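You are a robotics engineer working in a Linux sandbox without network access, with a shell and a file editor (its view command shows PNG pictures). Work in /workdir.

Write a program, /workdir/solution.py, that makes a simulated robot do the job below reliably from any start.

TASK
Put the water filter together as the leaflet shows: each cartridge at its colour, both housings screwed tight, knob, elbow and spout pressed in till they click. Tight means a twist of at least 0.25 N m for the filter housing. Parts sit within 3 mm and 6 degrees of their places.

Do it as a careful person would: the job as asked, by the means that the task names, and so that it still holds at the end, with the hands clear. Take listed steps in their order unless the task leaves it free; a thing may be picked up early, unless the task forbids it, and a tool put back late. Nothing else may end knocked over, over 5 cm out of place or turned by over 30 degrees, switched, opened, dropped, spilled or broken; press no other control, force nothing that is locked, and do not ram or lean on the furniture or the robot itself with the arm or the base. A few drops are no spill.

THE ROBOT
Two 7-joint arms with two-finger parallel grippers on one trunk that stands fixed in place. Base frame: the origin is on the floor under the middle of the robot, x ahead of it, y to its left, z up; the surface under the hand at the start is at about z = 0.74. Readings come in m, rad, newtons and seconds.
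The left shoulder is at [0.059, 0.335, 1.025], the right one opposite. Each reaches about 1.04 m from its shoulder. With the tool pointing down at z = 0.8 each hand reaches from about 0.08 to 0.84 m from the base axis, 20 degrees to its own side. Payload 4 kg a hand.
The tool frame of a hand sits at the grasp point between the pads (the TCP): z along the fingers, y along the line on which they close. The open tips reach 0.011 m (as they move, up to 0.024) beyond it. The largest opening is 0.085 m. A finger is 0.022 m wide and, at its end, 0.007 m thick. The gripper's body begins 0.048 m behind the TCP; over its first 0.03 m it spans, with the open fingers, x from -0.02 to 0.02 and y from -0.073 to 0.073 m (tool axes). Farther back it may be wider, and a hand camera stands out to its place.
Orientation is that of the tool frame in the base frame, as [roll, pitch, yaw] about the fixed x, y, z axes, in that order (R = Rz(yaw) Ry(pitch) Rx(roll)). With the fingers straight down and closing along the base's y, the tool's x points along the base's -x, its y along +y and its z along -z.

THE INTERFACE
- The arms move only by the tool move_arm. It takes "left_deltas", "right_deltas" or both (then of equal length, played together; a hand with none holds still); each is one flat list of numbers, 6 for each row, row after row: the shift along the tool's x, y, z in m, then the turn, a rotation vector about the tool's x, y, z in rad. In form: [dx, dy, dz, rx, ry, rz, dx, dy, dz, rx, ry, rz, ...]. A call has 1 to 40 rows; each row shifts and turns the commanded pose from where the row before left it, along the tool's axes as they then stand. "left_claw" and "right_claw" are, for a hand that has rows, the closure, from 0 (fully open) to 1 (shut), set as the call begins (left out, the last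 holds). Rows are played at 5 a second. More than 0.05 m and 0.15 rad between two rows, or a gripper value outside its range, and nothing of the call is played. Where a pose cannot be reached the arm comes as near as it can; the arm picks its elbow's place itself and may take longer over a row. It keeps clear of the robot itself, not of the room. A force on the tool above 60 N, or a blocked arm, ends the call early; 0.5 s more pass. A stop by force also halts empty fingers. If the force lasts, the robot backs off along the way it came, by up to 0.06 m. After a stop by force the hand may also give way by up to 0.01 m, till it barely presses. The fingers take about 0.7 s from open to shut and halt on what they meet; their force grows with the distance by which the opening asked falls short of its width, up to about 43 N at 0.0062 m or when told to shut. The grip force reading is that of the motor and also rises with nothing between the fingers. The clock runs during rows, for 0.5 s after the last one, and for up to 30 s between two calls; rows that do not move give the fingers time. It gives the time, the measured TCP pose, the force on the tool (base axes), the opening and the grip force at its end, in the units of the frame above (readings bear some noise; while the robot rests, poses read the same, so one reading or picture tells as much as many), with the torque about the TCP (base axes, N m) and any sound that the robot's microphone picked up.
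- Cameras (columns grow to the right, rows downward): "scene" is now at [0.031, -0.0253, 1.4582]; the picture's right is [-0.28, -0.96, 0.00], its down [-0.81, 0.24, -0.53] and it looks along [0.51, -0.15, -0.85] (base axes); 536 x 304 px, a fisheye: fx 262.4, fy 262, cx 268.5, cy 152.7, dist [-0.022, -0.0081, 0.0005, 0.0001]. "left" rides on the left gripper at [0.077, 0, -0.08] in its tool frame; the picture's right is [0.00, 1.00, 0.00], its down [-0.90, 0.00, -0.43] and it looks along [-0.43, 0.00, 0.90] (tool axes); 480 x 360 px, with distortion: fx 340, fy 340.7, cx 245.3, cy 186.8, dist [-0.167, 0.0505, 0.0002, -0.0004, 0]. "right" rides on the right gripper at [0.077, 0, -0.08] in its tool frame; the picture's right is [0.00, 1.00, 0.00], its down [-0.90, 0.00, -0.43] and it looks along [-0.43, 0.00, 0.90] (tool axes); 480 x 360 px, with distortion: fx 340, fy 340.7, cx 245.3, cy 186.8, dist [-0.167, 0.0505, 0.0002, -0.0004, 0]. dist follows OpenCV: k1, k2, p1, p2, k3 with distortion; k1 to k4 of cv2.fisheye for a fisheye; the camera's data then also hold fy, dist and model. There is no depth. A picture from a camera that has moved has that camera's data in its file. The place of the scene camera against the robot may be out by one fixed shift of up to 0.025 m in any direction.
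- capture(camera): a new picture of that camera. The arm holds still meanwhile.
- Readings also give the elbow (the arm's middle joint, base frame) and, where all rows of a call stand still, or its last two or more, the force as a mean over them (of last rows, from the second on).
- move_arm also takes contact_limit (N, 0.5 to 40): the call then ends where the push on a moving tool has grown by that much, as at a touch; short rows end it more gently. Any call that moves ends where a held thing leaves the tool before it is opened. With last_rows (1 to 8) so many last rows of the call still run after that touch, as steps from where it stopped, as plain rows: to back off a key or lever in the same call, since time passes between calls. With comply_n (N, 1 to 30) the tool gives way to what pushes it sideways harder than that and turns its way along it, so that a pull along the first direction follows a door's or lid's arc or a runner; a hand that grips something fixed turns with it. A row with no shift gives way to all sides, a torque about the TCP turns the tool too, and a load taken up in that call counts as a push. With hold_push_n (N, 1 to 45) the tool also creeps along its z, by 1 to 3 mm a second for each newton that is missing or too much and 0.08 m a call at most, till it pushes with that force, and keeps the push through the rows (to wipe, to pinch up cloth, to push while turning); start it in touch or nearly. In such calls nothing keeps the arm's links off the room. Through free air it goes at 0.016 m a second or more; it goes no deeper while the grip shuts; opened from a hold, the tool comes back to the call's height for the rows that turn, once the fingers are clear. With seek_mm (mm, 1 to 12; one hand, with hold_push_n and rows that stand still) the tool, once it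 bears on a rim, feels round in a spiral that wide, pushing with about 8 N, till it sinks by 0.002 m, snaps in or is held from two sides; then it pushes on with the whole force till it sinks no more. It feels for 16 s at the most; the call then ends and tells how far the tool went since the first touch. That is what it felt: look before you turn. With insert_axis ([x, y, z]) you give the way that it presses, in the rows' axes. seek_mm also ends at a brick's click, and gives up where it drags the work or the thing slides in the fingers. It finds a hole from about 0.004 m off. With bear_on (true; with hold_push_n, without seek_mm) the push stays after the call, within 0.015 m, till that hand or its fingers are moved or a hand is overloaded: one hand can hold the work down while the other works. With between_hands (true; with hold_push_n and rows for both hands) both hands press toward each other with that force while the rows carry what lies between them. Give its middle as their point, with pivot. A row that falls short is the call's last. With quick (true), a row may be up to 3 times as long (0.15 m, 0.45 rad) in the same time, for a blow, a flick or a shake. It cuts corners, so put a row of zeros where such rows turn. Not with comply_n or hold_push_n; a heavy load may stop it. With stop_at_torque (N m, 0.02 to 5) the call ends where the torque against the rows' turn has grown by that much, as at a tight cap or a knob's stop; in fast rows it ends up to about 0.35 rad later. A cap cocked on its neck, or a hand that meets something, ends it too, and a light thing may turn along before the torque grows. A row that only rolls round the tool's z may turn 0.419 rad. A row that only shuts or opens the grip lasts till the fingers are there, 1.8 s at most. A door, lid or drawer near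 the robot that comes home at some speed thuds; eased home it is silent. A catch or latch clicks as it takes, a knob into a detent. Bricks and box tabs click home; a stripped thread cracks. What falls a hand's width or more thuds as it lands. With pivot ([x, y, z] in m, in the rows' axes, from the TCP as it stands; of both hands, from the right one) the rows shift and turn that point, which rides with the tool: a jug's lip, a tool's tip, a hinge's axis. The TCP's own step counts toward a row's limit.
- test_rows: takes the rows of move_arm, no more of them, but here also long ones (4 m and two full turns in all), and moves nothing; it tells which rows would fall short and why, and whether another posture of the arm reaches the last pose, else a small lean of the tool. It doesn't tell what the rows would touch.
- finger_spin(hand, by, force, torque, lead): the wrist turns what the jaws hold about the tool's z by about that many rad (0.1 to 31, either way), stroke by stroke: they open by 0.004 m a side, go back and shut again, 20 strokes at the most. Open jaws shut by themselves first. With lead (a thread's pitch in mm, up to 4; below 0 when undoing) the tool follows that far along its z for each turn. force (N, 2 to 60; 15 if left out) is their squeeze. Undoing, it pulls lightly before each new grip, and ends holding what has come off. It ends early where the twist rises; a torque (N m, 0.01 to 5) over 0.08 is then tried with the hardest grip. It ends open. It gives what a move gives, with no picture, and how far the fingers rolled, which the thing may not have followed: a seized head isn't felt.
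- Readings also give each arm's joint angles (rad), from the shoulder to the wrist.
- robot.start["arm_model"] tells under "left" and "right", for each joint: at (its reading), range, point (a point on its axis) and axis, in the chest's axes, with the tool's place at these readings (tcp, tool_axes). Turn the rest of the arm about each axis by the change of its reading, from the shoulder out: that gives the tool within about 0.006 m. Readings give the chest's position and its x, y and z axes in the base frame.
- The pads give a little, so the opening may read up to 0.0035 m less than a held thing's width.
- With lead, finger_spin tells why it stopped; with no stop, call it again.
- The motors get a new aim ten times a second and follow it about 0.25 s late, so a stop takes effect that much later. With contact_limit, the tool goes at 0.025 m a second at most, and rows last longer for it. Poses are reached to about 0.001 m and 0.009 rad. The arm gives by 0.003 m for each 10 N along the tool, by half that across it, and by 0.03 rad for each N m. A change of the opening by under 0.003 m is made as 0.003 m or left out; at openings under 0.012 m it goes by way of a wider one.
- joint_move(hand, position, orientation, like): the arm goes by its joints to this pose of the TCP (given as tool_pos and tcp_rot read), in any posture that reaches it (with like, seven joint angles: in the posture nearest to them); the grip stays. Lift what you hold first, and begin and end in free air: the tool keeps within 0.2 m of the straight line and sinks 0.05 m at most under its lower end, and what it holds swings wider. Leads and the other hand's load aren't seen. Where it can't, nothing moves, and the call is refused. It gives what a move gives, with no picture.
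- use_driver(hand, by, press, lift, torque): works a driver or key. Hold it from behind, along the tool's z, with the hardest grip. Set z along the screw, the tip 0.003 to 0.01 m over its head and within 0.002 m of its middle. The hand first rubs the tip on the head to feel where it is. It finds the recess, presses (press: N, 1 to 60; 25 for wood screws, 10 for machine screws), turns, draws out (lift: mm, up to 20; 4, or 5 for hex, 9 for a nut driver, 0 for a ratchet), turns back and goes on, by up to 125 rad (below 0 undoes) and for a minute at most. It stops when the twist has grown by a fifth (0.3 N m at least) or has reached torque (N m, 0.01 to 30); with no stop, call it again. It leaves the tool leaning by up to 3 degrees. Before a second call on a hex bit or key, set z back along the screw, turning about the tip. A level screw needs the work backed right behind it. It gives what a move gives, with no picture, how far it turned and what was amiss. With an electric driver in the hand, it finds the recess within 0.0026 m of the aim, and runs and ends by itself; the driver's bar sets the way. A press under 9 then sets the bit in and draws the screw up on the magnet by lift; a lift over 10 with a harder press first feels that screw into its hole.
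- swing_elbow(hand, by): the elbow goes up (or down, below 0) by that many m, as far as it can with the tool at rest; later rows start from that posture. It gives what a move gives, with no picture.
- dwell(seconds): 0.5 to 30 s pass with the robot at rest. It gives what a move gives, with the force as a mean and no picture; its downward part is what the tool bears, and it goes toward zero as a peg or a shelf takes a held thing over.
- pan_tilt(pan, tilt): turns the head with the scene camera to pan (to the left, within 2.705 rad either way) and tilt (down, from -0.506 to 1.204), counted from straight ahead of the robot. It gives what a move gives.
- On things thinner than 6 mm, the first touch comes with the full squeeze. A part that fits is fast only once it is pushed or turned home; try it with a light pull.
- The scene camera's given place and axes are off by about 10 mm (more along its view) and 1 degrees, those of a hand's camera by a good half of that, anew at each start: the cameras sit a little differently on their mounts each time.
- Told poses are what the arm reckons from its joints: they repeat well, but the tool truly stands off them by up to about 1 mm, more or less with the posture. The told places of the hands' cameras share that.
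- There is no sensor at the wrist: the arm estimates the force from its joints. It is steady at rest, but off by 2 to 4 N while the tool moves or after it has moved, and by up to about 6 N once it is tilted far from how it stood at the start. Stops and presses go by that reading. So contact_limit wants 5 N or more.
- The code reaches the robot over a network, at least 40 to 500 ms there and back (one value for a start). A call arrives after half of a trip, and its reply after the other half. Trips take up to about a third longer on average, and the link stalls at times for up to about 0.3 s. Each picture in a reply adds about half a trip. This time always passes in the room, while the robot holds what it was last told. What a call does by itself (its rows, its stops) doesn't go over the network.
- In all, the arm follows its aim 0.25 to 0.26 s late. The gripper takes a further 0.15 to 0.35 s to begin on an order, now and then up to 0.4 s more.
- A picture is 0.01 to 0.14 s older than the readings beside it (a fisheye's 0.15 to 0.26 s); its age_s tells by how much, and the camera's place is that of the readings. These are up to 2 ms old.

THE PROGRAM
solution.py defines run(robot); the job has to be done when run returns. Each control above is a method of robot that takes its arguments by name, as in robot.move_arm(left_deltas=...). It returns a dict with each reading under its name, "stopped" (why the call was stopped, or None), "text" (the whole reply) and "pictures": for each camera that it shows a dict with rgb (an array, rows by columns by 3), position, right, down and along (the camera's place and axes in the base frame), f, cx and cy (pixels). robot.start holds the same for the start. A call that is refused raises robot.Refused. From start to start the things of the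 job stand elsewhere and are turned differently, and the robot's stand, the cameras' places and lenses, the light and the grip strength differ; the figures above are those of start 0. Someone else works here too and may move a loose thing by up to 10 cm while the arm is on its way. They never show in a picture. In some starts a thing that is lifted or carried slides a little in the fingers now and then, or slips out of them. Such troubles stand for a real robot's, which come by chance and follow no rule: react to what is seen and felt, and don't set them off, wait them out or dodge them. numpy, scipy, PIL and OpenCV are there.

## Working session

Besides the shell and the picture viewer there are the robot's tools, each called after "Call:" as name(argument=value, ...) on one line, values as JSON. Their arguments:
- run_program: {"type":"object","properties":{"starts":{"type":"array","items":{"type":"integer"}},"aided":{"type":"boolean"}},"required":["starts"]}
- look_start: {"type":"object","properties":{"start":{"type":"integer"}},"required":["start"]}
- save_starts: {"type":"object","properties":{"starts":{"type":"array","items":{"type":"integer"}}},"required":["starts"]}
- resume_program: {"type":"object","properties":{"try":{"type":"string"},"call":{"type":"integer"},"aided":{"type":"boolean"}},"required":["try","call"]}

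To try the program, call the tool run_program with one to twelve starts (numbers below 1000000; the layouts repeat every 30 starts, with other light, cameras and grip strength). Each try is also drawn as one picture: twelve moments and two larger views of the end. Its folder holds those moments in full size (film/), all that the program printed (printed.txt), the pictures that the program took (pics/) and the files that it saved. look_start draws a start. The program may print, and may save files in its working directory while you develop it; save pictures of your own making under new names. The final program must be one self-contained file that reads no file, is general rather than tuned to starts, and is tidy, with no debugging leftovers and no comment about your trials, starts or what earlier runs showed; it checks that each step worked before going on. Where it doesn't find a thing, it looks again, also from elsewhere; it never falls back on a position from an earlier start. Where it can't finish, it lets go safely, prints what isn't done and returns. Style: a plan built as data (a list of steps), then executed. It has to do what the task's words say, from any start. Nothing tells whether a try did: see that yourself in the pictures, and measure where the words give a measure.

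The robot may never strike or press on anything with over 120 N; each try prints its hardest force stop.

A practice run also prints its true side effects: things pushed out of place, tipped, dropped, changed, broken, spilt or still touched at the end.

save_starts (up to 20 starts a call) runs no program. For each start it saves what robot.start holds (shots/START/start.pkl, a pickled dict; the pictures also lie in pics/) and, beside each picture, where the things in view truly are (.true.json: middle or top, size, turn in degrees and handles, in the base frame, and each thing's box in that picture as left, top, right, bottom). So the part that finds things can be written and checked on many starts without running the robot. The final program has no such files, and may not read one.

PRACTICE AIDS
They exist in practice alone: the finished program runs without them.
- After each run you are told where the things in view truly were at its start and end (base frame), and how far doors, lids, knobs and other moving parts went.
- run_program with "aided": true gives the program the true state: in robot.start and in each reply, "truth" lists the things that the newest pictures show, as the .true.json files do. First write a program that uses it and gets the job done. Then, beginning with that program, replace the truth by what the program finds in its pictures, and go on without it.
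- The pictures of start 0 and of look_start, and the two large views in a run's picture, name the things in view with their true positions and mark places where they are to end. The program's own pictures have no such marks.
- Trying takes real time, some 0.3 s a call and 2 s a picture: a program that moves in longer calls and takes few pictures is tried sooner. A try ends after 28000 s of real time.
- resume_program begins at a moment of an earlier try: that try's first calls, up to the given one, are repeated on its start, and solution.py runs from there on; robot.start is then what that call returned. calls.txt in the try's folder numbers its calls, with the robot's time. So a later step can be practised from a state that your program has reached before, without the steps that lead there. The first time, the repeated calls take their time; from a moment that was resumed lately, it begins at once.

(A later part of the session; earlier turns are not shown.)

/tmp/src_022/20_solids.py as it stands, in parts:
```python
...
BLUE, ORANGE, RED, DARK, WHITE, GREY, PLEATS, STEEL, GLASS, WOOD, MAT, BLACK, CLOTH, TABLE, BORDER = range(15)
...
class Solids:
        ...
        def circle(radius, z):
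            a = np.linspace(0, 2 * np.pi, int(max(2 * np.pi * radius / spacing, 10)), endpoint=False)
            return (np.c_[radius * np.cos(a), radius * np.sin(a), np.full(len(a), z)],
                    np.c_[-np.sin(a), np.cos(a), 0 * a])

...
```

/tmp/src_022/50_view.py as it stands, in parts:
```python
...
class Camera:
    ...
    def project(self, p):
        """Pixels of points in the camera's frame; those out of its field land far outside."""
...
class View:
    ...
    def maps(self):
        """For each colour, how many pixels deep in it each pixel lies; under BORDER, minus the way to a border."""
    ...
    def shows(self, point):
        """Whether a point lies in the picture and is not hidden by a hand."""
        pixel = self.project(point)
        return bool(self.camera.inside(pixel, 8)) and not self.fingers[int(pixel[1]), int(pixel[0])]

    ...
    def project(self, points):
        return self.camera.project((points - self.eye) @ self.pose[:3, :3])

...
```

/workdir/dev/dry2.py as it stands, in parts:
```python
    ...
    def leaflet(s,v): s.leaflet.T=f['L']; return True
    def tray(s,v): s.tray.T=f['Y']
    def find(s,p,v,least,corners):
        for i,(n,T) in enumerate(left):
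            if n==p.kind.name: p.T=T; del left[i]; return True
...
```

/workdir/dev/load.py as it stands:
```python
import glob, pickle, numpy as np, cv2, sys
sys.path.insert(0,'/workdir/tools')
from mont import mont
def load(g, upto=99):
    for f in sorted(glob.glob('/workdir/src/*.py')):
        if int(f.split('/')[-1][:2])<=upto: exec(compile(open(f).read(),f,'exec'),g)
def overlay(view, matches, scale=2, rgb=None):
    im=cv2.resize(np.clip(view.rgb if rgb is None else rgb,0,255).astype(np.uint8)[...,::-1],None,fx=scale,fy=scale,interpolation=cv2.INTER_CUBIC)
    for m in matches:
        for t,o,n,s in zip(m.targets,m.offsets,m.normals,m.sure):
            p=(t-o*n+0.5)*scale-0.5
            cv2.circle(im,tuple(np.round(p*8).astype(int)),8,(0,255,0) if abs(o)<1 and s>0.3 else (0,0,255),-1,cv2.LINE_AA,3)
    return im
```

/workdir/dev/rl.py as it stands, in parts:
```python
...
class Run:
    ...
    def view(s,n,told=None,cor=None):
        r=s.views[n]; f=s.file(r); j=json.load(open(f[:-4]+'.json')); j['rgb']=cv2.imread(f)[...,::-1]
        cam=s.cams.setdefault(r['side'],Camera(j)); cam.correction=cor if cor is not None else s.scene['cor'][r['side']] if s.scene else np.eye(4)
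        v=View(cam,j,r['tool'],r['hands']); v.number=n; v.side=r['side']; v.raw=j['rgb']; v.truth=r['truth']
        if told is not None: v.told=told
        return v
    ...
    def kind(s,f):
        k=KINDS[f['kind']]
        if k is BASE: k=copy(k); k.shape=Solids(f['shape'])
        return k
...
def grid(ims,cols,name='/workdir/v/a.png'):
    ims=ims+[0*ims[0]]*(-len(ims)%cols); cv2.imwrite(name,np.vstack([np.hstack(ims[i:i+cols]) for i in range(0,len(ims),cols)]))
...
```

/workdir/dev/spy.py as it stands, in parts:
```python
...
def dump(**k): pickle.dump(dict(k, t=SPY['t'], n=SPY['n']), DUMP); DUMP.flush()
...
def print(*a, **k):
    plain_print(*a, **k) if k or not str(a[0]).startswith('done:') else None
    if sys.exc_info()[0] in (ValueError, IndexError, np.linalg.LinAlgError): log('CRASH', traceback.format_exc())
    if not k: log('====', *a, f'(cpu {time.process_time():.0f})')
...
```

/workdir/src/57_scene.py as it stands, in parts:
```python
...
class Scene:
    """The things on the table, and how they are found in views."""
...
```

```bash
cd /workdir; cat src/55_search.py
```

```text
# ---------------------------------------------------------------- finding things in pictures

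class Evidence:
    """Some views, without the parts of them that the hands and known things take up."""

    def __init__(self, views, known):
        self.views = views
        self.covered = [view.fingers | view.cover(known) if known else view.fingers for view in views]

    def probe(self, centres, points_from, colours, radii, slack, unseen=0.25):
        """How well the points round each centre have their colours, from 0 to 1, in the views that show them."""
        total = count = None
        for view, covered in zip(self.views, self.covered):
            rows = np.flatnonzero(view.camera.inside(view.project(centres), -60 if unseen < 0.4 else -2000))
            points = points_from(view, rows)
            if total is None:
                total, count = (np.full((len(centres), points.shape[1]), v) for v in (unseen, 1.0))
            pixels = view.project(points)
            x, y = np.moveaxis(np.clip(np.rint(pixels), 0, np.array(covered.shape[::-1]) - 1).astype(int), -1, 0)
            scale = view.camera.focal[0] / np.linalg.norm(centres[rows] - view.eye, axis=1)[:, None]
            lack = (0.8 * radii * scale - view.maps[colours, y, x]) / ((0.6 * radii + slack) * scale + 1)
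            shown = view.camera.inside(pixels) & ~covered[y, x]
            total[rows] += shown * np.clip(1 - lack, 0, 1)
            count[rows] += shown
        return total / count

    def agreement(self, kind, T, slack, borders=True):
        """How well each pose of a thing agrees with the pictures, from 0 to 1."""
        centres, colours = place(T, kind.heart), kind.probes[:, 4].astype(int)
        fits = self.probe(centres, lambda view, rows: apply(T[rows], kind.probes[:, :3]), colours, kind.probes[:, 3],
                          slack, 0.45 if kind.flat else 0.25)
        score = np.mean([fits[:, colours == c].mean(axis=1) for c in set(colours)], axis=0)
        if not (borders and kind.drawn):
            return score
        back = inverse(T)
        sharp = self.probe(centres, lambda view, rows: apply(T[rows], kind.shape.contour(place(back[rows], view.eye))),
                           BORDER, 0.0, slack / 2)
        return np.sqrt(score * sharp.mean(axis=1))


def distinct(points, score, gap, most):
    """The numbers of the best scored points that keep a gap between them."""
    order, out = np.argsort(-score)[:3000], []
    while len(order) and len(out) < most:
        out.append(order[0])
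        order = order[np.linalg.norm(points[order] - points[order[0]], axis=1) > gap]
    return np.array(out)


def any_turns(count, chance):
    return about(2, chance.uniform(-np.pi, np.pi, count))


def guesses(kind, evidence, low, high, chance, count=4000):
    """Poses that put some part of a thing where the pictures show its colour, so many for each of its colours."""
    out = []
    for colour in np.unique(kind.probes[:, 4]).astype(int):
        probes = kind.probes[kind.probes[:, 4] == colour]
        spots = chance.uniform(low, high, (int(np.clip(np.prod(high - low) / 0.008 ** 3, 20000, 100000)), 3))
        fit = evidence.probe(spots, lambda view, rows: spots[rows, None], colour, probes[:, 3].mean(), 0.004)[:, 0]
        best = distinct(spots, fit, 0.006, 200)
        odds = np.exp(10 * fit[best])
        spots = spots[chance.choice(best, count, p=odds / odds.sum())]
        lean = np.zeros(count) if kind.flat else chance.choice([0, 1, 1, 1, *chance.uniform(0, 2, 4)], count)
        R = any_turns(count, chance) @ about(0, lean * np.pi / 2) @ any_turns(count, chance)
        out.append(pose(R, spots - (R @ probes[chance.integers(len(probes), size=count), :3, None])[..., 0]))
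    return np.concatenate(out)


def clearance(kind, T, ground):
    """How far a thing hovers over the ground at each pose; below zero where it sinks in."""
    return (ground.distance(apply(T, kind.bearing[:, :3]), 0.035) - kind.bearing[:, 3]).min(axis=-1)


def search(kind, evidence, T, ground, chance, most=5, slack=0.0015):
    """Breeds guessed poses into the few that agree best with the pictures and rest on the ground; flat things, beside it."""
    size = np.linalg.norm(kind.probes[:, :3] - kind.heart, axis=1).max() + 0.005

    def rated(T, loose):
        gap = clearance(kind, T, ground) if ground else 0.0
        return evidence.agreement(kind, T, loose) - 15 * np.maximum((-gap if kind.flat else np.abs(gap)) - loose, 0)

    if kind.flat:
        T[:, 2, 3] = TABLE_HEIGHT
    T = T[np.argsort(-evidence.agreement(kind, T, 0.008, False))[:1500]]
    score = rated(T, 0.008)
    for step, keep in zip(np.geomspace(0.008, 0.0008, 18), np.geomspace(80, most, 18).astype(int)):
        marks = np.c_[place(T, kind.heart), 0.015 * T[:, :3, 2], (0 if kind.round else 0.015) * T[:, :3, 0]]
        T = np.repeat(T[distinct(marks, score, 0.01, keep)][:, None], 200 // keep + 3, axis=1)
        change = chance.normal(size=T.shape[:2] + (6,)) * step * chance.uniform(0.2, 1.2, T.shape[:2] + (1,))
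        change *= (chance.random(change.shape) < 0.6) * ([1, 1, 0, 0, 0, 1] if kind.flat else 1)
        change[:, -1, 3:] *= 1 if kind.flat else 2 * size / step
        change[:, 0] = 0
        R = rotation(change[..., 3:] / size) @ T[..., :3, :3]
        T = pose(R, place(T, kind.heart) + change[..., :3] - R @ kind.heart)
        score = rated(T.reshape(-1, 4, 4), max(step, slack)).reshape(T.shape[:2])
        T, score = T[np.arange(len(T)), score.argmax(axis=1)], score.max(axis=1)
    order = np.argsort(-score)
    return T[order], score[order]


ADRIFT, RESTING = (0.004, 0.004, 0.004, 0.15, 0.15, 0.15), (0.004, 0.004, 0.0002, 0.002, 0.002, 0.15)
SLIDING, HELD = (0.002, 0.002, 1e-6, 1e-6, 1e-6, 0.01), (0.003, 0.0015, 0.003, 0.04, 0.1, 0.06)
LYING, STANDING = (0.002, 0.002, 0.0008, 0.04, 0.04, 0.06), (0.002, 0.002, 0.0008, 0.004, 0.004, 0.06)
SEATED, IN_PORT = (0.002, 0.002, 0.003, 0.03, 0.03, 0.15), (0.0003, 0.0003, 0.002, 0.005, 0.005, 0.15)
NEAR, FAR = (5, 4, 3, 2, 2), (12, 9, 6, 4, 3, 2)


class Fit:
    """A pose fitted to the edges in some views; spread tells how far it may shift and turn about the axes.

    Its share is that of the edges which were found in all the views, its latest that in the last view.
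    """

    def __init__(self, kind, T, views, others, spread, reaches=NEAR, axes=None):
        self.T, self.share, self.found, self.latest = T, 0.0, 0.0, 0.0
        pivot = pose(axes, place(T, kind.middle))
        rest, x = inverse(pivot) @ T, np.zeros(6)

        def residuals(x):
            moved = nudged(pivot, x) @ rest
            return np.concatenate([match.residuals(moved) for match in matches])

        for reach in reaches:
            matches = [Match(view, kind.shape, nudged(pivot, x) @ rest, others, reach) for view in views]
            if sum(len(match.sure) for match in matches) < 8:
                return
            x = least_squares(residuals, np.concatenate([match.weights for match in matches]), x, spread, reach / 2)
        hits = np.concatenate([match.sure for match in matches]) * (np.abs(residuals(x)) < 1.2)
        trust = np.concatenate([match.trust for match in matches])
        self.T, self.share, self.found = nudged(pivot, x) @ rest, hits @ trust / trust.sum(), hits.sum()
        last = len(hits) - len(matches[-1].sure)
        self.latest = (hits[last:].sum() + 3 * self.share) / (len(hits) - last + 3)


def follow(kind, T, views, others, spread, chance, axes=None):
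    """The best of the fits from a pose and from those poses round it that agree best with the views."""
    pivot = pose(axes, place(T, kind.middle))
    guess = nudged(pivot, chance.normal(size=(1500, 6)) * spread) @ inverse(pivot) @ T
    score = Evidence(views, []).agreement(kind, guess, 0.0015)
    starts = [(T, FAR)] + [(t, NEAR) for t in (T, *guess[np.argsort(-score)[:2]])]
    return max((Fit(kind, t, views, others, spread, reaches, axes) for t, reaches in starts),
               key=lambda fit: fit.share - 0.025 * np.linalg.norm(difference(pivot, fit.T @ inverse(T) @ pivot) / spread))


def calibrate(views, base, board, reaches):
    """Fits the cameras' mounts, the base and the board to the edges of these two."""
    cameras = list({id(view.camera): view.camera for view in views}.values())
    x = np.r_[np.zeros(6), np.ravel([difference(np.eye(4), camera.correction) for camera in cameras])]
    spread = np.r_[np.tile([0.02, 0.02, 0.05], 2), np.tile([0.006] * 3 + [0.01] * 3, len(cameras))]

    def poses(x):
        mounts = {id(camera): nudged(np.eye(4), step) for camera, step in zip(cameras, x[6:].reshape(-1, 6))}
        return nudged(base, [*x[:2], 0, 0, 0, x[2]]), nudged(board, [*x[3:5], 0, 0, 0, x[5]]), mounts

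    def residuals(x):
        *things, mounts = poses(x)
        return np.concatenate([match.residuals(things[k], match.view.told @ mounts[id(match.view.camera)])
                               for k, match in matches])

    for reach in reaches:
        at_base, at_board, _ = poses(x)
        matches = [(0, Match(view, BASE.shape, at_base, BOARD.shape.at(at_board), reach)) for view in views]
        matches += [(1, Match(view, BOARD.shape, at_board, BASE.shape.at(at_base), reach)) for view in views]
        x = least_squares(residuals, np.concatenate([match.weights for _, match in matches]), x, spread, reach / 2)
        for camera in cameras:
            camera.correction = poses(x)[2][id(camera)]
    found = np.concatenate([match.sure for _, match in matches]) * (np.abs(residuals(x)) < 1.0)
    return *poses(x)[:2], found.mean()
```

```bash
cd /workdir/dev; ls ../runs/024_start276/pics | sed -n 20,60p | tr '\n' ' '; grep -E " pic " ../runs/024_start276/log.txt | awk '$1>140 && $1<320' | cut -c1-100 | head -34; python3 - <<'E'
import pickle,numpy as np
for s in (276,289):
    f=open(f'/workdir/runs/024_start{s}/dump.pkl','rb'); n=0
    while True:
        try: d=pickle.load(f)
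        except EOFError: break
        if d['what']=='view' and 130<d['t']<(320 if s==276 else 460):
            t=[x for x in d['truth'] or [] if x['name'] in (('valve knob',) if s==276 else ('inlet elbow',))]
            print(s,d['number'],round(d['t']),d['side'],np.round(d['told'][:3,3],2),[(np.round(x['centre'],3).tolist(),x.get('box')) for x in t])
E
```

```text
020_left.png 022_left.json 022_left.png 025_left.json 025_left.png 028_left.json 028_left.png 031_left.json 031_left.png 035_right.json 035_right.png 037_right.json 037_right.png 040_right.json 040_right.png 043_right.json 043_right.png 046_right.json 046_right.png 051_left.json 051_left.png 054_left.json 054_left.png 069_left.json 069_left.png 071_left.json 071_left.png 077_left.json 077_left.png 081_left.json 081_left.png 083_left.json 083_left.png 085_left.json 085_left.png 088_left.json 088_left.png 090_left.json 090_left.png 092_left.json 092_left.png  141.8 # 40 take/close_in/locate/view pic 18 left
 178.6 # 52 staged/find_lost/views_round/view pic 19 left
 186.8 # 54 staged/find_lost/views_round/view pic 20 left
 197.3 # 59 staged/find_lost/views_round/view pic 21 left
 205.0 # 62 find_lost/wide_views/tour/view pic 22 left
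 208.7 # 64 find_lost/wide_views/tour/view pic 23 left
 211.8 # 66 find_lost/wide_views/tour/view pic 24 left
 214.1 # 68 find_lost/wide_views/tour/view pic 25 left
 216.7 # 70 find_lost/wide_views/tour/view pic 26 left
 219.8 # 72 find_lost/wide_views/tour/view pic 27 left
 223.0 # 74 find_lost/wide_views/tour/view pic 28 left
 227.5 # 76 find_lost/wide_views/tour/view pic 29 right
 230.9 # 78 find_lost/wide_views/tour/view pic 30 right
 234.2 # 80 find_lost/wide_views/tour/view pic 31 right
 236.7 # 82 find_lost/wide_views/tour/view pic 32 right
 239.5 # 84 find_lost/wide_views/tour/view pic 33 right
 241.9 # 86 find_lost/wide_views/tour/view pic 34 right
 244.6 # 88 find_lost/wide_views/tour/view pic 35 right
 247.6 # 90 find_lost/close_views/tour/view pic 36 left
 252.2 # 92 find_lost/close_views/tour/view pic 37 left
 255.8 # 94 find_lost/close_views/tour/view pic 38 left
 261.0 # 96 find_lost/close_views/tour/view pic 39 left
 273.4 # 98 find_lost/close_views/tour/view pic 40 left
 279.3 # 101 find_lost/close_views/tour/view pic 41 right
 283.6 # 103 find_lost/close_views/tour/view pic 42 right
 286.9 # 105 find_lost/close_views/tour/view pic 43 right
 297.1 # 108 find_lost/close_views/tour/view pic 44 right
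 310.0 # 110 find_lost/close_views/tour/view pic 45 right
276 17 138 left [0.69 0.4  0.91] [([0.823, 0.365, 0.75], None)]
276 18 142 left [0.71 0.39 0.85] [([0.823, 0.365, 0.75], None)]
276 19 179 left [0.67 0.3  1.  ] [([0.767, 0.56, 0.752], None)]
276 20 187 left [0.82 0.53 1.  ] [([0.767, 0.56, 0.752], None)]
276 21 197 left [0.69 0.05 0.93] [([0.767, 0.56, 0.752], None)]
276 22 205 left [0.48 0.15 1.17] [([0.767, 0.56, 0.752], None)]
276 23 209 left [0.62 0.21 1.15] [([0.767, 0.56, 0.752], None)]
276 24 212 left [0.53 0.4  1.17] [([0.767, 0.56, 0.752], None)]
276 25 214 left [0.49 0.52 1.15] [([0.767, 0.56, 0.752], None)]
276 26 217 left [0.59 0.5  1.13] [([0.767, 0.56, 0.752], None)]
276 27 220 left [0.63 0.46 1.13] [([0.767, 0.56, 0.752], None)]
276 28 223 left [0.69 0.21 1.13] [([0.767, 0.56, 0.752], None)]
276 29 228 right [ 0.48 -0.15  1.17] []
276 30 231 right [ 0.62 -0.21  1.15] []
276 31 234 right [ 0.53 -0.4   1.17] []
276 32 237 right [ 0.49 -0.52  1.15] []
276 33 240 right [ 0.58 -0.5   1.13] []
276 34 242 right [ 0.63 -0.46  1.13] []
276 35 245 right [ 0.69 -0.21  1.13] []
276 36 248 left [0.67 0.4  1.07] []
276 37 252 left [0.6  0.22 1.07] [([0.767, 0.56, 0.752], None)]
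276 38 256 left [0.64 0.01 1.01] []
276 39 261 left [0.56 0.17 1.01] []
276 40 273 left [0.67 0.24 1.  ] []
276 41 279 right [ 0.67 -0.22  1.07] []
276 42 284 right [ 0.6  -0.04  1.07] []
276 43 287 right [0.64 0.17 1.01] []
276 44 297 right [0.56 0.01 1.01] []
276 45 310 right [ 0.67 -0.06  1.  ] [([0.767, 0.56, 0.752], None)]
289 17 141 left [0.8  0.23 0.95] [([0.713, 0.189, 0.76], None)]
289 18 145 left [0.79 0.21 0.89] [([0.713, 0.189, 0.76], None)]
289 19 155 left [0.71 0.03 1.  ] [([0.713, 0.189, 0.76], None)]
289 20 162 left [0.58 0.51 0.93] [([0.713, 0.189, 0.76], None)]
289 21 173 left [ 0.47 -0.05  0.93] [([0.713, 0.189, 0.76], None)]
289 22 181 left [0.46 0.19 1.17] [([0.713, 0.189, 0.76], None)]
289 23 186 left [0.62 0.19 1.15] [([0.713, 0.189, 0.76], None)]
289 24 188 left [0.5  0.45 1.17] [([0.713, 0.189, 0.76], None)]
289 25 191 left [0.47 0.59 1.15] []
289 26 193 left [0.57 0.44 1.13] []
289 27 196 left [0.65 0.45 1.13] [([0.713, 0.189, 0.76], None)]
289 28 198 left [0.67 0.26 1.13] [([0.713, 0.189, 0.76], None)]
289 29 202 right [ 0.46 -0.19  1.17] [([0.713, 0.189, 0.76], None)]
289 30 206 right [ 0.62 -0.19  1.15] [([0.713, 0.189, 0.76], None)]
289 31 210 right [ 0.5  -0.45  1.17] [([0.713, 0.189, 0.76], None)]
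289 32 212 right [ 0.47 -0.59  1.15] [([0.713, 0.189, 0.76], None)]
289 33 215 right [ 0.57 -0.44  1.13] [([0.713, 0.189, 0.76], None)]
289 34 217 right [ 0.65 -0.45  1.13] [([0.713, 0.189, 0.76], None)]
289 35 220 right [ 0.67 -0.27  1.13] [([0.713, 0.189, 0.76], None)]
289 36 221 left [0.67 0.3  1.07] [([0.713, 0.189, 0.76], None)]
289 37 225 left [0.6  0.12 1.07] [([0.713, 0.189, 0.76], None)]
289 38 227 left [ 0.64 -0.04  1.01] [([0.713, 0.189, 0.76], None)]
289 39 232 left [0.56 0.07 1.01] []
289 40 246 left [0.67 0.14 1.  ] []
289 41 251 right [ 0.67 -0.32  1.07] []
289 42 255 right [ 0.6  -0.14  1.07] []
289 43 257 right [0.64 0.07 1.01] []
289 44 268 right [ 0.56 -0.09  1.01] [([0.713, 0.189, 0.76], None)]
289 45 281 right [ 0.67 -0.16  1.  ] []
289 46 295 left [0.65 0.27 0.95] [([0.713, 0.189, 0.76], None)]
289 47 299 left [0.64 0.25 0.89] [([0.713, 0.189, 0.76], None)]
289 48 319 left [0.65 0.35 1.  ] []
289 49 331 left [ 0.47 -0.04  0.93] [([0.754, 0.529, 0.748], None)]
289 50 336 left [0.8  0.16 1.04] []
289 51 344 left [0.49 0.22 1.17] []
289 52 347 left [0.64 0.19 1.15] [([0.754, 0.529, 0.748], None)]
289 53 351 left [0.55 0.44 1.17] []
289 54 355 left [0.46 0.57 1.15] []
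289 55 360 left [0.53 0.44 1.13] [([0.754, 0.529, 0.748], None)]
289 56 363 left [0.61 0.49 1.13] [([0.754, 0.529, 0.748], None)]
289 57 365 left [0.63 0.18 1.13] []
289 58 370 right [ 0.49 -0.22  1.17] [([0.754, 0.529, 0.748], None)]
289 59 373 right [ 0.64 -0.19  1.15] []
289 60 377 right [ 0.55 -0.44  1.17] []
289 61 381 right [ 0.46 -0.56  1.15] []
289 62 386 right [ 0.53 -0.44  1.13] []
289 63 389 right [ 0.61 -0.49  1.13] []
289 64 391 right [ 0.63 -0.18  1.13] []
289 65 393 left [0.67 0.3  1.07] []
289 66 397 left [0.6  0.12 1.07] []
289 67 400 left [ 0.64 -0.09  1.01] []
289 68 408 left [0.56 0.07 1.01] []
289 69 420 left [0.67 0.14 1.  ] []
289 70 425 right [ 0.67 -0.32  1.07] []
289 71 428 right [ 0.6  -0.14  1.07] []
289 72 432 right [0.64 0.07 1.01] []
289 73 440 right [ 0.56 -0.09  1.01] []
289 74 452 right [ 0.67 -0.16  1.  ] []
```

```bash
cd /workdir/dev; cat rl.py; cat c22.py | head -40; cat ../src/35_kinds.py
```

```text
"""Reloads the views and follow calls of a run."""
from load import *
load(globals(),62)
import json, os
KINDS={k.name:k for k in (BASE,BOARD,SEAL,PLEATED,RESIN,CENTRER,HOUSING,KNOB,ELBOW,SPOUT,TRAY,LEAFLET)}
MID = {'swan neck spout': mm(21.5, 0, 63), 'valve knob': mm(0, 0, 10), 'inlet elbow': mm(-8, 0, 22), 'filter base': mm(0, 0, 44)}
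class Run:
    def __init__(s,name):
        s.dir=glob.glob(f'/workdir/runs/*{name.split(":")[0]}_start{name.split(":")[1]}')[0]; s.recs=[]
        with open(s.dir+'/dump.pkl','rb') as f:
            while True:
                try: s.recs.append(pickle.load(f))
                except Exception: break
        s.views={r['number']:r for r in s.recs if r['what']=='view'}; s.follows=[r for r in s.recs if r['what']=='follow']
        s.files=[f for f in sorted(glob.glob(s.dir+'/pics/*.png')) if not os.path.basename(f).startswith('000')]
        s.scene=next((r for r in s.recs if r['what']=='scene'),None); s.cams={}
    def view(s,n,told=None,cor=None):
        r=s.views[n]; f=s.file(r); j=json.load(open(f[:-4]+'.json')); j['rgb']=cv2.imread(f)[...,::-1]
        cam=s.cams.setdefault(r['side'],Camera(j)); cam.correction=cor if cor is not None else s.scene['cor'][r['side']] if s.scene else np.eye(4)
        v=View(cam,j,r['tool'],r['hands']); v.number=n; v.side=r['side']; v.raw=j['rgb']; v.truth=r['truth']
        if told is not None: v.told=told
        return v
    def file(s,r):
        if not hasattr(s,'order'): s.order=sorted(s.files,key=lambda f:int(os.path.basename(f).split('_')[0]))
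        f=s.order[r['number']-1]; assert r['side'] in f and np.abs(np.array(json.load(open(f[:-4]+'.json'))['position'])-r['told'][:3,3]).max()<2e-4
        return f
    def of(s,f): return [s.view(*v) for v in f['views']]
    def fix(s,items): return items
    def kind(s,f):
        k=KINDS[f['kind']]
        if k is BASE: k=copy(k); k.shape=Solids(f['shape'])
        return k
def err(kind,P,views):
    ts=[t for v in views[-2:] for t in v.truth or [] if t['name']==kind.name]
    if not ts: return None
    c=place(P,MID.get(kind.name,kind.middle)); t=min(ts[::-1],key=lambda t:round(np.linalg.norm(t['centre']-c),2))
    return np.r_[(c-t['centre'])*1000,np.degrees(angle_between(P[:3,2],UP))-t['tilt']]
def crop(v,kind,T,others,size=400,marks=True,reach=3,pad=.012):
    px=v.project(apply(T,kind.balls[:,:3])); px=np.clip(px,0,np.array(v.camera.shape[::-1])); c=(px.min(0)+px.max(0))/2
    h=np.ptp(px,axis=0).max()/2+(pad+kind.balls[:,3].max())*340/np.linalg.norm(place(T,kind.middle)-v.eye); k=size/2/h
    M=np.array([[k,0,size/2-k*c[0]],[0,k,size/2-k*c[1]]]); im=cv2.warpAffine(np.ascontiguousarray(v.raw[...,::-1]),M,(size,size),flags=cv2.INTER_CUBIC)
    if marks:
        m=Match(v,kind.shape,T,others,reach)
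        for t,o,n,s in zip(m.targets,m.offsets,m.normals,m.sure):
            p=(t-o*n/(n@n)-c)*k+size/2; cv2.circle(im,tuple(np.round(p*8).astype(int)),10,(0,255,0) if abs(o)<1.2 and s>0.3 else (0,0,255),-1,cv2.LINE_AA,3)
    cv2.putText(im,str(v.number),(4,16),0,.5,(0,255,255),1)
    return im
def grid(ims,cols,name='/workdir/v/a.png'):
    ims=ims+[0*ims[0]]*(-len(ims)%cols); cv2.imwrite(name,np.vstack([np.hstack(ims[i:i+cols]) for i in range(0,len(ims),cols)]))
if __name__=='__main__':
    # rl.py run:start word view [word view ...]   (word 'raw' shows whole picture)
    R=Run(sys.argv[1]); ims=[]; a=sys.argv[2:]; marks=not os.environ.get('NOMARK')
    for w,n in zip(a[::2],a[1::2]):
        if w=='raw': im=np.zeros((400,400,3),np.uint8); im[:300]=cv2.resize(R.view(int(n)).raw[...,::-1],(400,300)); cv2.putText(im,n,(4,320),0,.5,(0,255,255),1); ims.append(im); continue
        f=max([f for f in R.follows if w in f['kind'] and f['views'][-1][0]==int(n)],key=lambda f:f['share'])
        ims+=[crop(v,R.kind(f),f['out'],f['others'],marks=marks) for v in R.of(f)[-2:]]
    grid(ims,4 if len(ims)>3 else len(ims))
from rl import *
def ratios(T,views):
    out=[]
    for view,(h,o) in product(views,((0.0,-1),(0.019,1))):
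        c=place(T,h*UP); f=o*T[:3,2]@unit(view.eye-c); C=view.project(c+mm(2.5,7.5)[:,None,None]*(T@SPINS)[:,:3,0])
        if f>.3 and view.shows(c) and np.mean(sample(1.0*(view.maps[BLUE]>0),C)[1])>.8:
            i,u=sample(view.rgb,C)[...,2]; out.append(round(float(i.min()/np.median(u)),2))
    return out
A=[]
for run in sys.argv[1:]:
  for d in sorted(glob.glob(f'../runs/{run}_start*')):
    R=Run(run+':'+d.split('start')[-1])
    T=next(T for n,T in R.scene['parts'] if 'knob' in n); V=[R.view(n) for n in R.views if R.views[n]['n']<=R.scene['n']]
    r=ratios(T,V); A+=r
    if socket_on_top(T,V) or min(r,default=0)<.65: print(d[-3:],'survey',socket_on_top(T,V),r)
    for f in R.follows:
        if 'knob' in f['kind'] and ('locate' in f['where'] or 'set_down' in f['where']) and f['share']>.3:
            V=R.of(f); r=ratios(f['out'],V); A+=r
            if socket_on_top(f['out'],V) or min(r,default=1)<.7: print(d[-3:],[v.number for v in V],socket_on_top(f['out'],V),r)
print(len(A),np.percentile(A,[0,1,5,50]))
# ---------------------------------------------------------------- the things (mm, z = 0 at each one's foot)

class Kind:
    """The shape of a thing, and the coloured balls that it is looked for by.

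    A round thing looks the same however it is turned about its own z; a flat one can only stand upright.
    One with a stem stands in a hole that deep, or else lies on its side with its branch drooping by that angle.
    """

    def __init__(self, name, solids, tints=(), marks=None, round=True, flat=False, stem=0, droop=0.0):
        self.name, self.shape, self.round, self.flat = name, Solids(solids), round, flat
        self.balls = self.shape.balls(0.04 if flat else 0.007)
        centres, extent = self.shape.T[:, :3, 3], self.shape.extent
        self.middle = ((centres - extent).min(axis=0) + (centres + extent).max(axis=0)) / 2 * (UP if stem else 1)
        probes = Solids(marks).balls(0.022 if flat else 0.012) if marks else self.balls[np.isin(self.balls[:, 4], tints)]
        self.probes = probes if flat else probes[spread_out(probes[:, :3], 18)]
        self.heart = self.probes[:, :3].mean(axis=0)
        self.stem, self.droop = stem / 1000, droop
        self.balls = np.r_[self.balls, self.shape.rims()]
        self.bearing = self.balls[self.balls[:, 2] > self.stem]
        self.drawn = self.shape.edges[~self.shape.box].any()


def lines(points, radius, colour):
    return [item for a, b in zip(points, points[1:]) for item in rod(a, b, radius, colour)]


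def oblong(x, y, z):
    return [(x, y, z), (-x, y, z), (-x, -y, z), (x, -y, z), (x, y, z)]


def fence(x, y, low, high, thickness, colour, edges):
    """Four walls round an oblong."""
    return [item for side in (-1, 1) for corner in ((x - thickness, -y, low), (-x, y - thickness, low))
            for item in block(np.multiply(corner, (side, side, 1)), (side * x, side * y, high), colour, edges)]


TABLE_HEIGHT = 0.74
BOSSES = {"pleated": (-45, 12), "resin": (45, 12)}
STANDS = (190, -115), (185, -35)
INLET, OUTLET, VALVE = (-105, 12), (105, 20), (105, -28)
DECK, BOARD_TOP = 44, 12

BASE = Kind("filter base",
            block((-125, -50, BOARD_TOP), (125, 50, DECK), WHITE, 0)
            + block((19, -43, DECK - 14), (71, -25, DECK + 0.2), ORANGE)
            + [item for x, y in BOSSES.values() for item in post(x, y, DECK, 56, 21, DARK)
               + post(x, y, 56, 76, 4.75, DARK, edges=LIMBS)]
            + post(*INLET, DECK, 60, 10.8, BLUE) + post(*OUTLET, DECK, 60, 11, STEEL)
            + post(*VALVE, DECK, 50, 9, STEEL) + post(*VALVE, 50, 63, 3.5, STEEL, edges=LIMBS),
            marks=[item for x, y in BOSSES.values() for item in post(x, y, 28, 68, 18, DARK)]
            + post(*INLET, 43, 61, 8, BLUE) + rod((22, -34, DECK), (68, -34, DECK), 3, ORANGE)
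            + lines([(-45, -34, DECK), (-105, -30, DECK)], 6, WHITE), round=False, flat=True)
BOARD = Kind("parts board",
             block((-300, -160, 0), (300, 120, 11), WOOD, 0) + block((-300, -160, 11), (300, 120, 11.5), MAT)
             + [block((x - 13.3, y - 13.3, 11), (x + 13.3, y + 13.3, 28), WOOD)[0] for x, y in STANDS]
             + [block((x - 28.4, -115.8, 11), (x + 28.4, -104.2, 19), WOOD)[0] for x in (-255, -170)], (WOOD,),
             round=False, flat=True)
LEAFLET_FACE = pose(about(0, -np.pi / 6))
LEAFLET = Kind("leaflet", block((-211, 0, 0), (211, 55, 305), WHITE, 0, LEAFLET_FACE)
               + block((-211, 110, 0), (211, 197, 200), WHITE, 0),
               marks=Solids(lines([(-201, 0, 276), (-201, 0, 12), (201, 0, 12), (201, 0, 276)], 0.3, BLACK)
                            + lines([(-121, 0, 276), (-121, 0, 12)], 0.3, BLACK)
                            + lines([(-40, 0, 276), (-40, 0, 12)], 0.3, BLACK)
                            + lines([(-201, 0, 144), (80, 0, 144), (80, 0, 12)], 0.3, BLACK)
                            + lines([(-140, 0, 130), (-132, 0, 130), (-136, 0, 136)], 3, BLUE)
                            + lines([(-5, 0, 65), (37, 0, 63)], 2, BLUE)
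                            + lines([(146, 0, 55), (160, 0, 55)], 2, ORANGE)).at(LEAFLET_FACE), round=False, flat=True)
TRAY = Kind("tray", block((-107, -142, 0), (107, 142, 4), WOOD, 0) + fence(109, 144, 0, 28, 8, WOOD, 0)
            + fence(115, 150, 28, 29.5, 10, WOOD, RIMS)
            + block((-85, -110, 0), (85, 110, 55), CLOTH, 0) + post(0, 0, 55, 115, 75, CLOTH, edges=0),
            marks=lines(oblong(105, 135, 28), 1, WOOD) + lines(oblong(126, 161, 28), 1, TABLE)
            + lines(oblong(15, 15, 50), 10, CLOTH), round=False, flat=True)
SEAL = Kind("sealing ring", post(0, 0, 0, 4, 25.75, RED, bore=21.6), (RED,))
PLEATED = Kind("pleated cartridge",
               post(0, 0, 5, 77, 16.7, PLEATS, edges=LIMBS) + post(0, 0, 0, 5, 17, GREY) + post(0, 0, 77, 82, 17, GREY)
               + post(0, 0, 82, 92, 4.7, GREY),
               marks=post(0, 0, 5, 70, 12, PLEATS) + post(0, 0, 76, 84, 14, WHITE) + post(0, 0, 84, 92, 4, WHITE))
RESIN = Kind("resin cartridge", post(0, 0, 0, 82, 16.7, ORANGE) + post(0, 0, 82, 92, 4.6, ORANGE), (ORANGE,))
CENTRER = Kind("centring ring", post(0, 0, 0, 8, 20.9, DARK, bore=5), (DARK,))
HOUSING = Kind("filter housing",
               post(0, 0, 0, 23.5, 26.3, BLUE, bore=22) + post(0, 0, 23.5, 111, 24.4, GLASS), (BLUE,))
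KNOB = Kind("valve knob", post(0, 0, 0, 18, 12.4, BLUE), (BLUE,))
ELBOW = Kind("inlet elbow",
             post(0, 0, 0, 14, 4.6, BLUE) + post(0, 0, 14, 28.5, 8.6, BLUE) + post(0, 0, 28.5, 42.5, 7.3, BLUE)
             + rod((0, 0, 36.8), (-24.5, 0, 36.8), 4.7, BLUE), (BLUE,), round=False, stem=14, droop=0.17)
SPOUT = Kind("swan neck spout",
             post(0, 0, 0, 14, 4.6, STEEL) + post(0, 0, 14, 30, 8.7, STEEL)
             + post(0, 0, 30, 99.5, 3.8, STEEL, edges=LIMBS) + post(48, 0, 88.5, 99.5, 3.8, STEEL)
             + bend((24, 0, 99.5), (-1, 0, 0), (0, 0, 1), 24, (np.arange(8) + 0.5) * np.pi / 8, 7.6, STEEL),
             (STEEL,), round=False, stem=14)
```

```bash
cd /workdir/dev; export OMP_NUM_THREADS=1 OPENBLAS_NUM_THREADS=1; cat > c25.py <<'E'
from rl import *
import time
def setup(name, lo, hi, word):
    R=Run(name); S=Scene(np.random.default_rng(1)); sc=R.scene
    S.base.T,S.board.T,S.leaflet.T,S.tray.T=sc['B'],sc['D'],sc['L'],sc['Y']
    for p,(n,T) in zip(S.parts,sc['parts']): p.T=T
    part=next(p for p in S.parts if word in p.kind.name); part.T=None
    return R,S,part,[R.view(n) for n in range(lo,hi+1)]
if __name__=='__main__':
    ims=[]
    for name,lo,hi,word,P in (('024:276',22,45,'knob',(0.767,0.56,0.752)),('024:289',51,74,'elbow',(0.754,0.529,0.748))):
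        R,S,part,V=setup(name,lo,hi,word); P=np.array(P)
        for v in V:
            if v.shows(P):
                px=v.project(P); x,y=np.rint(px).astype(int); print(name,v.number,px.round(),'dist',round(np.linalg.norm(v.eye-P),2),'blue',v.maps[BLUE,y,x].round(1),'rgb',v.raw[y,x])
                im=cv2.resize(v.raw[...,::-1],(400,300)); cv2.circle(im,(int(x/1.2),int(y/1.2)),22,(0,255,255),1); ims.append(im)
        for m in (0.03,0.13,0.3):
            t=time.time(); part.T=None; S.find(part,V,0.0,P+np.array([[m]*3,[-m]*3])); print('  box',m,round(part.rating,2),None if part.T is None else ((part.middle-P)*1000).round(),round(time.time()-t,1))
    grid(ims[:12],4)
E
python3 c25.py
```

```text
  box 0.03 0.0 None 2.6
  box 0.13 0.0 None 1.1
  box 0.3 0.22 [ -47. -318.   22.] 2.0
  box 0.03 0.0 None 2.7
  box 0.13 0.0 None 1.2
  box 0.3 0.39 [10. -2.  0.] 2.1Traceback (most recent call last):
  File "/workdir/dev/c25.py", line 19, in <module>
    grid(ims[:12],4)
    ~~~~^^^^^^^^^^^^
  File "/workdir/dev/rl.py", line 49, in grid
    ims=ims+[0*ims[0]]*(-len(ims)%cols); cv2.imwrite(name,np.vstack([np.hstack(ims[i:i+cols]) for i in range(0,len(ims),cols)]))
               ~~~^^^
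IndexError: list index out of range
```

View /workdir/v/a.png

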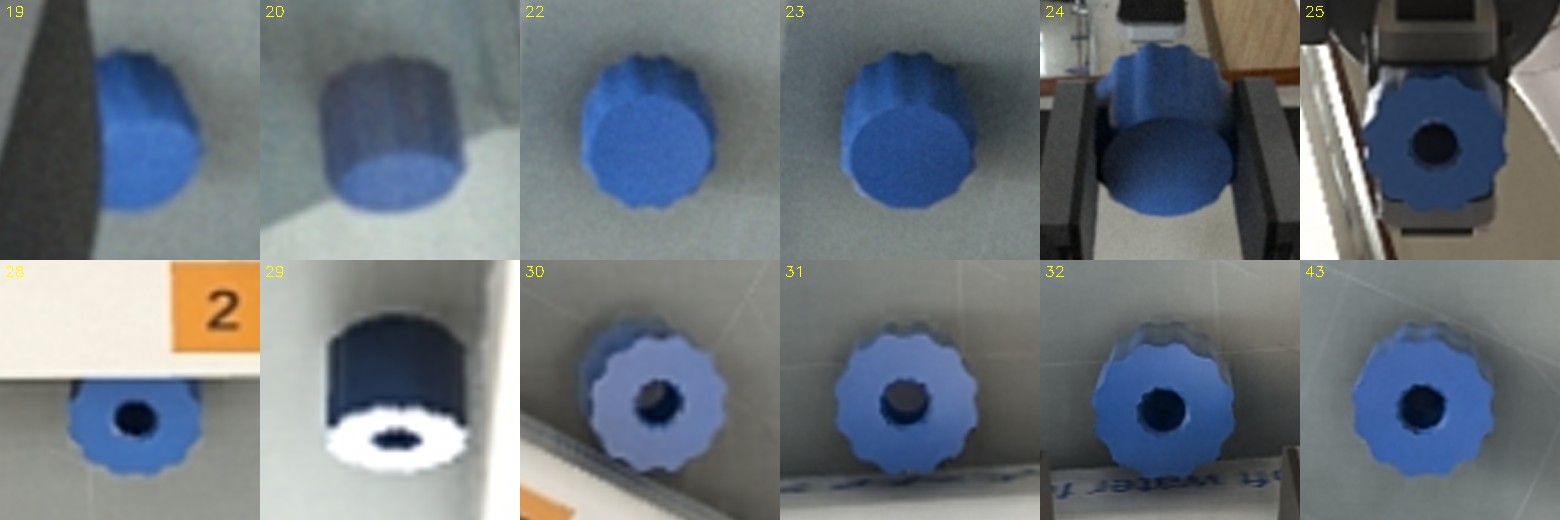

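```bash
cd /workdir; cat src/50_view.py
```

```text
# ---------------------------------------------------------------- pictures

FINEST = 0.0004
# A weighting of red, green and blue that is higher on each colour than on what lies around it.
EDGE_CUES = {BLUE: (-1.0, 0.0, 1.0), ORANGE: (1.0, 0.0, -1.0), RED: (1.0, -1.0, 0.0), WOOD: (1.0, 0.0, -1.0),
             DARK: (-0.33, -0.34, -0.33), BLACK: (-0.33, -0.34, -0.33), WHITE: (0.33, 0.34, 0.33),
             MAT: (-1.0, 0.2, 0.3)}
NO_CONTRAST = {BLUE: (), ORANGE: (WOOD, RED), RED: (ORANGE,), WOOD: (ORANGE, RED), DARK: (BLACK, PLEATS, STEEL),
               BLACK: (DARK, PLEATS, STEEL), WHITE: (TABLE, STEEL), MAT: (DARK, BLACK, BLUE, PLEATS, STEEL)}


def sample(image, pixels):
    """The image's values at pixels (n, m, 2), interpolated."""
    return cv2.remap(image, pixels.astype(np.float32), None, cv2.INTER_LINEAR, borderMode=cv2.BORDER_REPLICATE)


class Camera:
    """A lens, and the error of its mount as far as it has been measured."""

    def __init__(self, picture):
        self.focal = np.array([picture["f"], picture["fy"]])
        self.centre = np.array([picture["cx"], picture["cy"]])
        self.dist, self.fisheye = np.array(picture["dist"], float), picture["model"] == "fisheye"
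        self.shape = picture["rgb"].shape[:2]
        self.correction = np.eye(4)

    def project(self, p):
        """Pixels of points in the camera's frame; those out of its field land far outside."""
        z = np.maximum(p[..., 2], 1e-4)
        x, y = p[..., 0] / z, p[..., 1] / z
        r2 = x * x + y * y
        if self.fisheye:
            r = np.sqrt(r2) + 1e-9
            t = np.arctan(r)
            gain = t * np.polyval(np.r_[self.dist[::-1], 1.0], t * t) / r
            x, y = x * gain, y * gain
        else:
            k1, k2, p1, p2, k3 = self.dist
            r2 = np.minimum(r2, 1.6)
            gain = 1 + r2 * (k1 + r2 * (k2 + r2 * k3))
            x, y = (x * gain + 2 * p1 * x * y + p2 * (r2 + 2 * x * x),
                    y * gain + 2 * p2 * x * y + p1 * (r2 + 2 * y * y))
        pixels = np.stack([x, y], axis=-1) * self.focal + self.centre
        return np.where(p[..., 2:] > 0.01, np.clip(pixels, -2000, 2000), -2000.0)

    def rays(self, pixels):
        K = np.array([[self.focal[0], 0, self.centre[0]], [0, self.focal[1], self.centre[1]], [0, 0, 1]])
        undistort = cv2.fisheye.undistortPoints if self.fisheye else cv2.undistortPoints
        flat = undistort(np.asarray(pixels, float).reshape(-1, 1, 2), K, self.dist)[:, 0]
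        return unit(np.c_[flat, np.ones(len(flat))])

    def inside(self, pixels, border=0):
        return np.all((pixels >= border) & (pixels <= np.array(self.shape[::-1]) - 1 - border), axis=-1)


class View:
    """One picture, with the place that it was taken from and the hands that may hide part of it."""

    def __init__(self, camera, picture, tool=None, hands=()):
        self.camera, self.tool, self.hands = camera, tool, list(hands)
        axes = np.column_stack([picture["right"], picture["down"], picture["along"]])
        self.told = pose(Rotation.from_matrix(axes).as_matrix(), picture["position"])
        self.rgb = cv2.GaussianBlur(picture["rgb"].astype(np.float32), (0, 0), 0.6)

    @cached_property
    def maps(self):
        """For each colour, how many pixels deep in it each pixel lies; under BORDER, minus the way to a border."""
        grey = self.rgb.mean(axis=2)
        plain = np.ptp(self.rgb, axis=2) < 0.3 * grey + 5
        rgb = self.rgb / self.rgb[plain & (grey >= np.percentile(grey[plain], 70))].mean(axis=0)
        light = rgb.mean(axis=2)
        r, g, b = np.moveaxis(rgb / (3 * light[..., None] + 0.1), 2, 0)
        plain = (r - b < 0.09) & (b - r < 0.07)
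        span = int(np.clip(0.03 * self.camera.focal[0] / (self.eye[2] - TABLE_HEIGHT), 15, 60)) | 1
        around = cv2.medianBlur(np.clip(160 * light[::4, ::4], 1, 255).astype(np.uint8), span) / 160
        contrast = light / cv2.resize(around, light.shape[::-1])
        grain = cv2.blur(np.abs(light - cv2.blur(light, (5, 5))), (7, 7)) / (light + 0.1)
        grainy = grain > 1.2 * np.median(grain) + 0.008
        smooth = np.clip(200 * np.sqrt(cv2.GaussianBlur(rgb, (0, 0), 0.8)), 0, 255).astype(np.uint8)
        masks = {BLUE: (b - r > 0.09) & (b - g > 0.05), ORANGE: (r - b > 0.22) & (g - b > 0.07),
                 RED: (r - g > 0.13) & (g - b < 0.085), CLOTH: (g - r > 0.13) & (b - g < 0.05),
                 WOOD: (r - b > 0.055) & (r - b < 0.24), TABLE: np.abs(r - b) < 0.055,
                 DARK: plain & (contrast < 0.83) & (light < 0.6), WHITE: plain & (contrast > 1.12) & (light > 0.7),
                 BLACK: plain & (light < 0.93 * cv2.morphologyEx(light, cv2.MORPH_CLOSE, np.ones((7, 7)))),
                 PLEATS: plain & (grainy | (contrast < 0.88)), STEEL: plain & (grainy | (np.abs(contrast - 1) > 0.12)),
                 BORDER: cv2.Canny(smooth, 10, 22, L2gradient=True) > 0}
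        maps = np.zeros((BORDER + 1,) + light.shape, np.int8)
        for colour, mask in masks.items():
            within, without = (cv2.distanceTransform(m.astype(np.uint8), cv2.DIST_L2, 3) for m in (mask, ~mask))
            maps[colour] = np.clip(np.rint(within - without), -127, 127)
        return maps

    def shows(self, point):
        """Whether a point lies in the picture and is not hidden by a hand."""
        pixel = self.project(point)
        return bool(self.camera.inside(pixel, 8)) and not self.fingers[int(pixel[1]), int(pixel[0])]

    @cached_property
    def fingers(self):
        return self.cover(self.hands)

    def cover(self, solids):
        """The pixels that these solids take up."""
        mask, things = np.zeros(self.camera.shape, np.uint8), Solids(solids)
        a = np.arange(12) * np.pi / 6
        drum = np.array([(np.cos(t), np.sin(t), z) for t in a for z in (-1, 0, 1)])
        crate = np.array(list(product((-1, -0.5, 0, 0.5, 1), repeat=3)))
        for T, half, box, colour in zip(things.T, things.half, things.box, things.colour):
            pixels = self.project(apply(T, (crate if box else drum) * (half + 0.001)))
            pixels = pixels[self.camera.inside(pixels, -300)]
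            if len(pixels) > 2 and colour != GLASS:
                cv2.fillConvexPoly(mask, cv2.convexHull(np.rint(pixels).astype(np.int32)), 1)
        return mask > 0

    @property
    def pose(self):
        return self.told @ self.camera.correction

    @property
    def eye(self):
        return self.pose[:3, 3]

    def project(self, points):
        return self.camera.project((points - self.eye) @ self.pose[:3, :3])

    def rays(self, pixels):
        return self.camera.rays(pixels) @ self.pose[:3, :3].T

    def edges(self, shape, T, others):
        """The visible colour borders of a shape at T: points (own frame), pixels, outward normals, solids."""
        eye = self.eye
        pixel = np.linalg.norm(T[:3, 3] - eye) / self.camera.focal[0]
        own, tangents, solid = shape.outline(place(inverse(T), eye), max(4 * pixel, 0.0015))
        keep = self.camera.inside(self.project(apply(T, own)), 4)
        own, tangents, solid = own[keep], tangents[keep] @ T[:3, :3].T, solid[keep]
        if not len(own):
            return own, own[:, :2], own[:, :2], solid
        points, colour = apply(T, own), shape.colour[solid]
        middle = points.mean(axis=0)
        around = Solids(others + self.hands).along(eye, 1.5 * middle - 0.5 * eye, np.ptp(points, axis=0).max())
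        world = Solids(shape.at(T) + around)
        rays, depth = unit(points - eye), np.linalg.norm(points - eye, axis=1)
        side = np.cross(tangents, rays)
        keep = (world.cast(eye, rays, 0.0003)[0] > depth) & (np.linalg.norm(side, axis=1) > 0.25)
        side = unit(side)
        plus, minus = (world.cast(eye, unit(rays + s * side / self.camera.focal[0]))[1] for s in (1.3, -1.3))
        keep &= ((plus == colour) != (minus == colour)) | (colour == GLASS)
        beyond = np.where(plus == colour, minus, plus)
        keep &= np.array([b not in NO_CONTRAST.get(c, ()) for c, b in zip(colour, beyond)])
        pixels = self.project(points)
        outward = self.project(points + 1e-4 * side * np.where(plus == colour, -1, 1)[:, None]) - pixels
        normals = unit(self.project(points + 1e-4 * tangents) - pixels) @ np.array([[0, 1], [-1, 0]])
        normals *= np.sign(np.sum(normals * outward, axis=1))[:, None]
        return own[keep], pixels[keep], normals[keep], solid[keep]

    def nearest_steps(self, pixels, normals, colours, reach):
        """For each edge point, how far along its normal the picture steps in colour, and how strongly."""
        offsets = np.arange(-reach - 1.5, reach + 1.51, 0.5)
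        line = pixels[:, None] + offsets[:, None] * normals[:, None]
        along = normals[:, None, ::-1] * [1, -1]
        profile = sum(sample(self.rgb, line + s * along) for s in (-1, 0, 1)) / 3
        fall = profile[:, :-4] - profile[:, 4:]
        cues = np.array([EDGE_CUES.get(c, (0, 0, 0)) for c in colours], float)
        signed = np.einsum("nmc,nc->nm", fall, cues)
        strength = np.where(cues.any(axis=1)[:, None], signed, np.linalg.norm(fall, axis=2) / 1.7)
        before, here, after, offsets = strength[:, :-2], strength[:, 1:-1], strength[:, 2:], offsets[3:-3]
        peaks = np.where((here >= before) & (here > after), np.maximum(here, 0), 0)
        best = np.argmax(np.sqrt(peaks) * np.exp(-0.5 * (offsets / reach) ** 2), axis=1)
        a, b, c, peak = (v[np.arange(len(best)), best] for v in (before, here, after, peaks))
        return offsets[best] + np.clip(0.25 * (a - c) / np.minimum(a - 2 * b + c, -1e-6), -0.25, 0.25), peak


class Match:
    """A shape's edges in one view, each paired with the colour step that lies nearest in the picture.

    Distances count in pixels or, close to the camera, in units of the shapes' finest detail.
    """

    def __init__(self, view, shape, T, others, reach):
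        self.view = view
        self.points, pixels, self.normals, self.solid = view.edges(shape, T, others)
        self.colours = shape.colour[self.solid]
        depth = np.linalg.norm(apply(T, self.points) - view.eye, axis=1, keepdims=True)
        stride = np.maximum(FINEST * view.camera.focal[0] / depth, 1.0)
        self.offsets = strength = np.zeros(0)
        if len(pixels):
            self.offsets, strength = view.nearest_steps(pixels, self.normals * stride, self.colours, reach)
        self.targets = pixels + self.offsets[:, None] * self.normals * stride
        self.normals /= stride
        self.sure = np.clip((strength - 3.0) / 9.0, 0.0, 1.0)
        self.trust = np.where(np.isin(self.colours, (GLASS, PLEATS, STEEL)), 0.4, 1.0)
        self.weights = self.sure * self.trust * min(1.0, 6.0 / np.sqrt(len(pixels) + 1))

    def residuals(self, T, camera_pose=None):
        camera_pose = self.view.pose if camera_pose is None else camera_pose
        pixels = self.view.camera.project(apply(inverse(camera_pose) @ T, self.points))
        return np.sum((pixels - self.targets) * self.normals, axis=1)


def least_squares(residuals, weights, x, spread, tolerance, rounds=4):
    """Robust fit of the numbers x, which are expected within spread of zero; tolerance in pixels."""
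    x, spread = np.array(x, float), np.asarray(spread, float)
    r = residuals(x)
    J = np.column_stack([(residuals(x + 1e-5 * e) - r) / 1e-5 for e in np.eye(len(x))])
    start = x.copy()
    for _ in range(rounds):
        now = r + J @ (x - start)
        w = weights / (1 + (now / tolerance) ** 2) ** 2 / 0.5 ** 2
        x -= np.linalg.solve(J.T @ (J * w[:, None]) + np.diag(spread ** -2.0), J.T @ (w * now) + x / spread ** 2)
    return x
```

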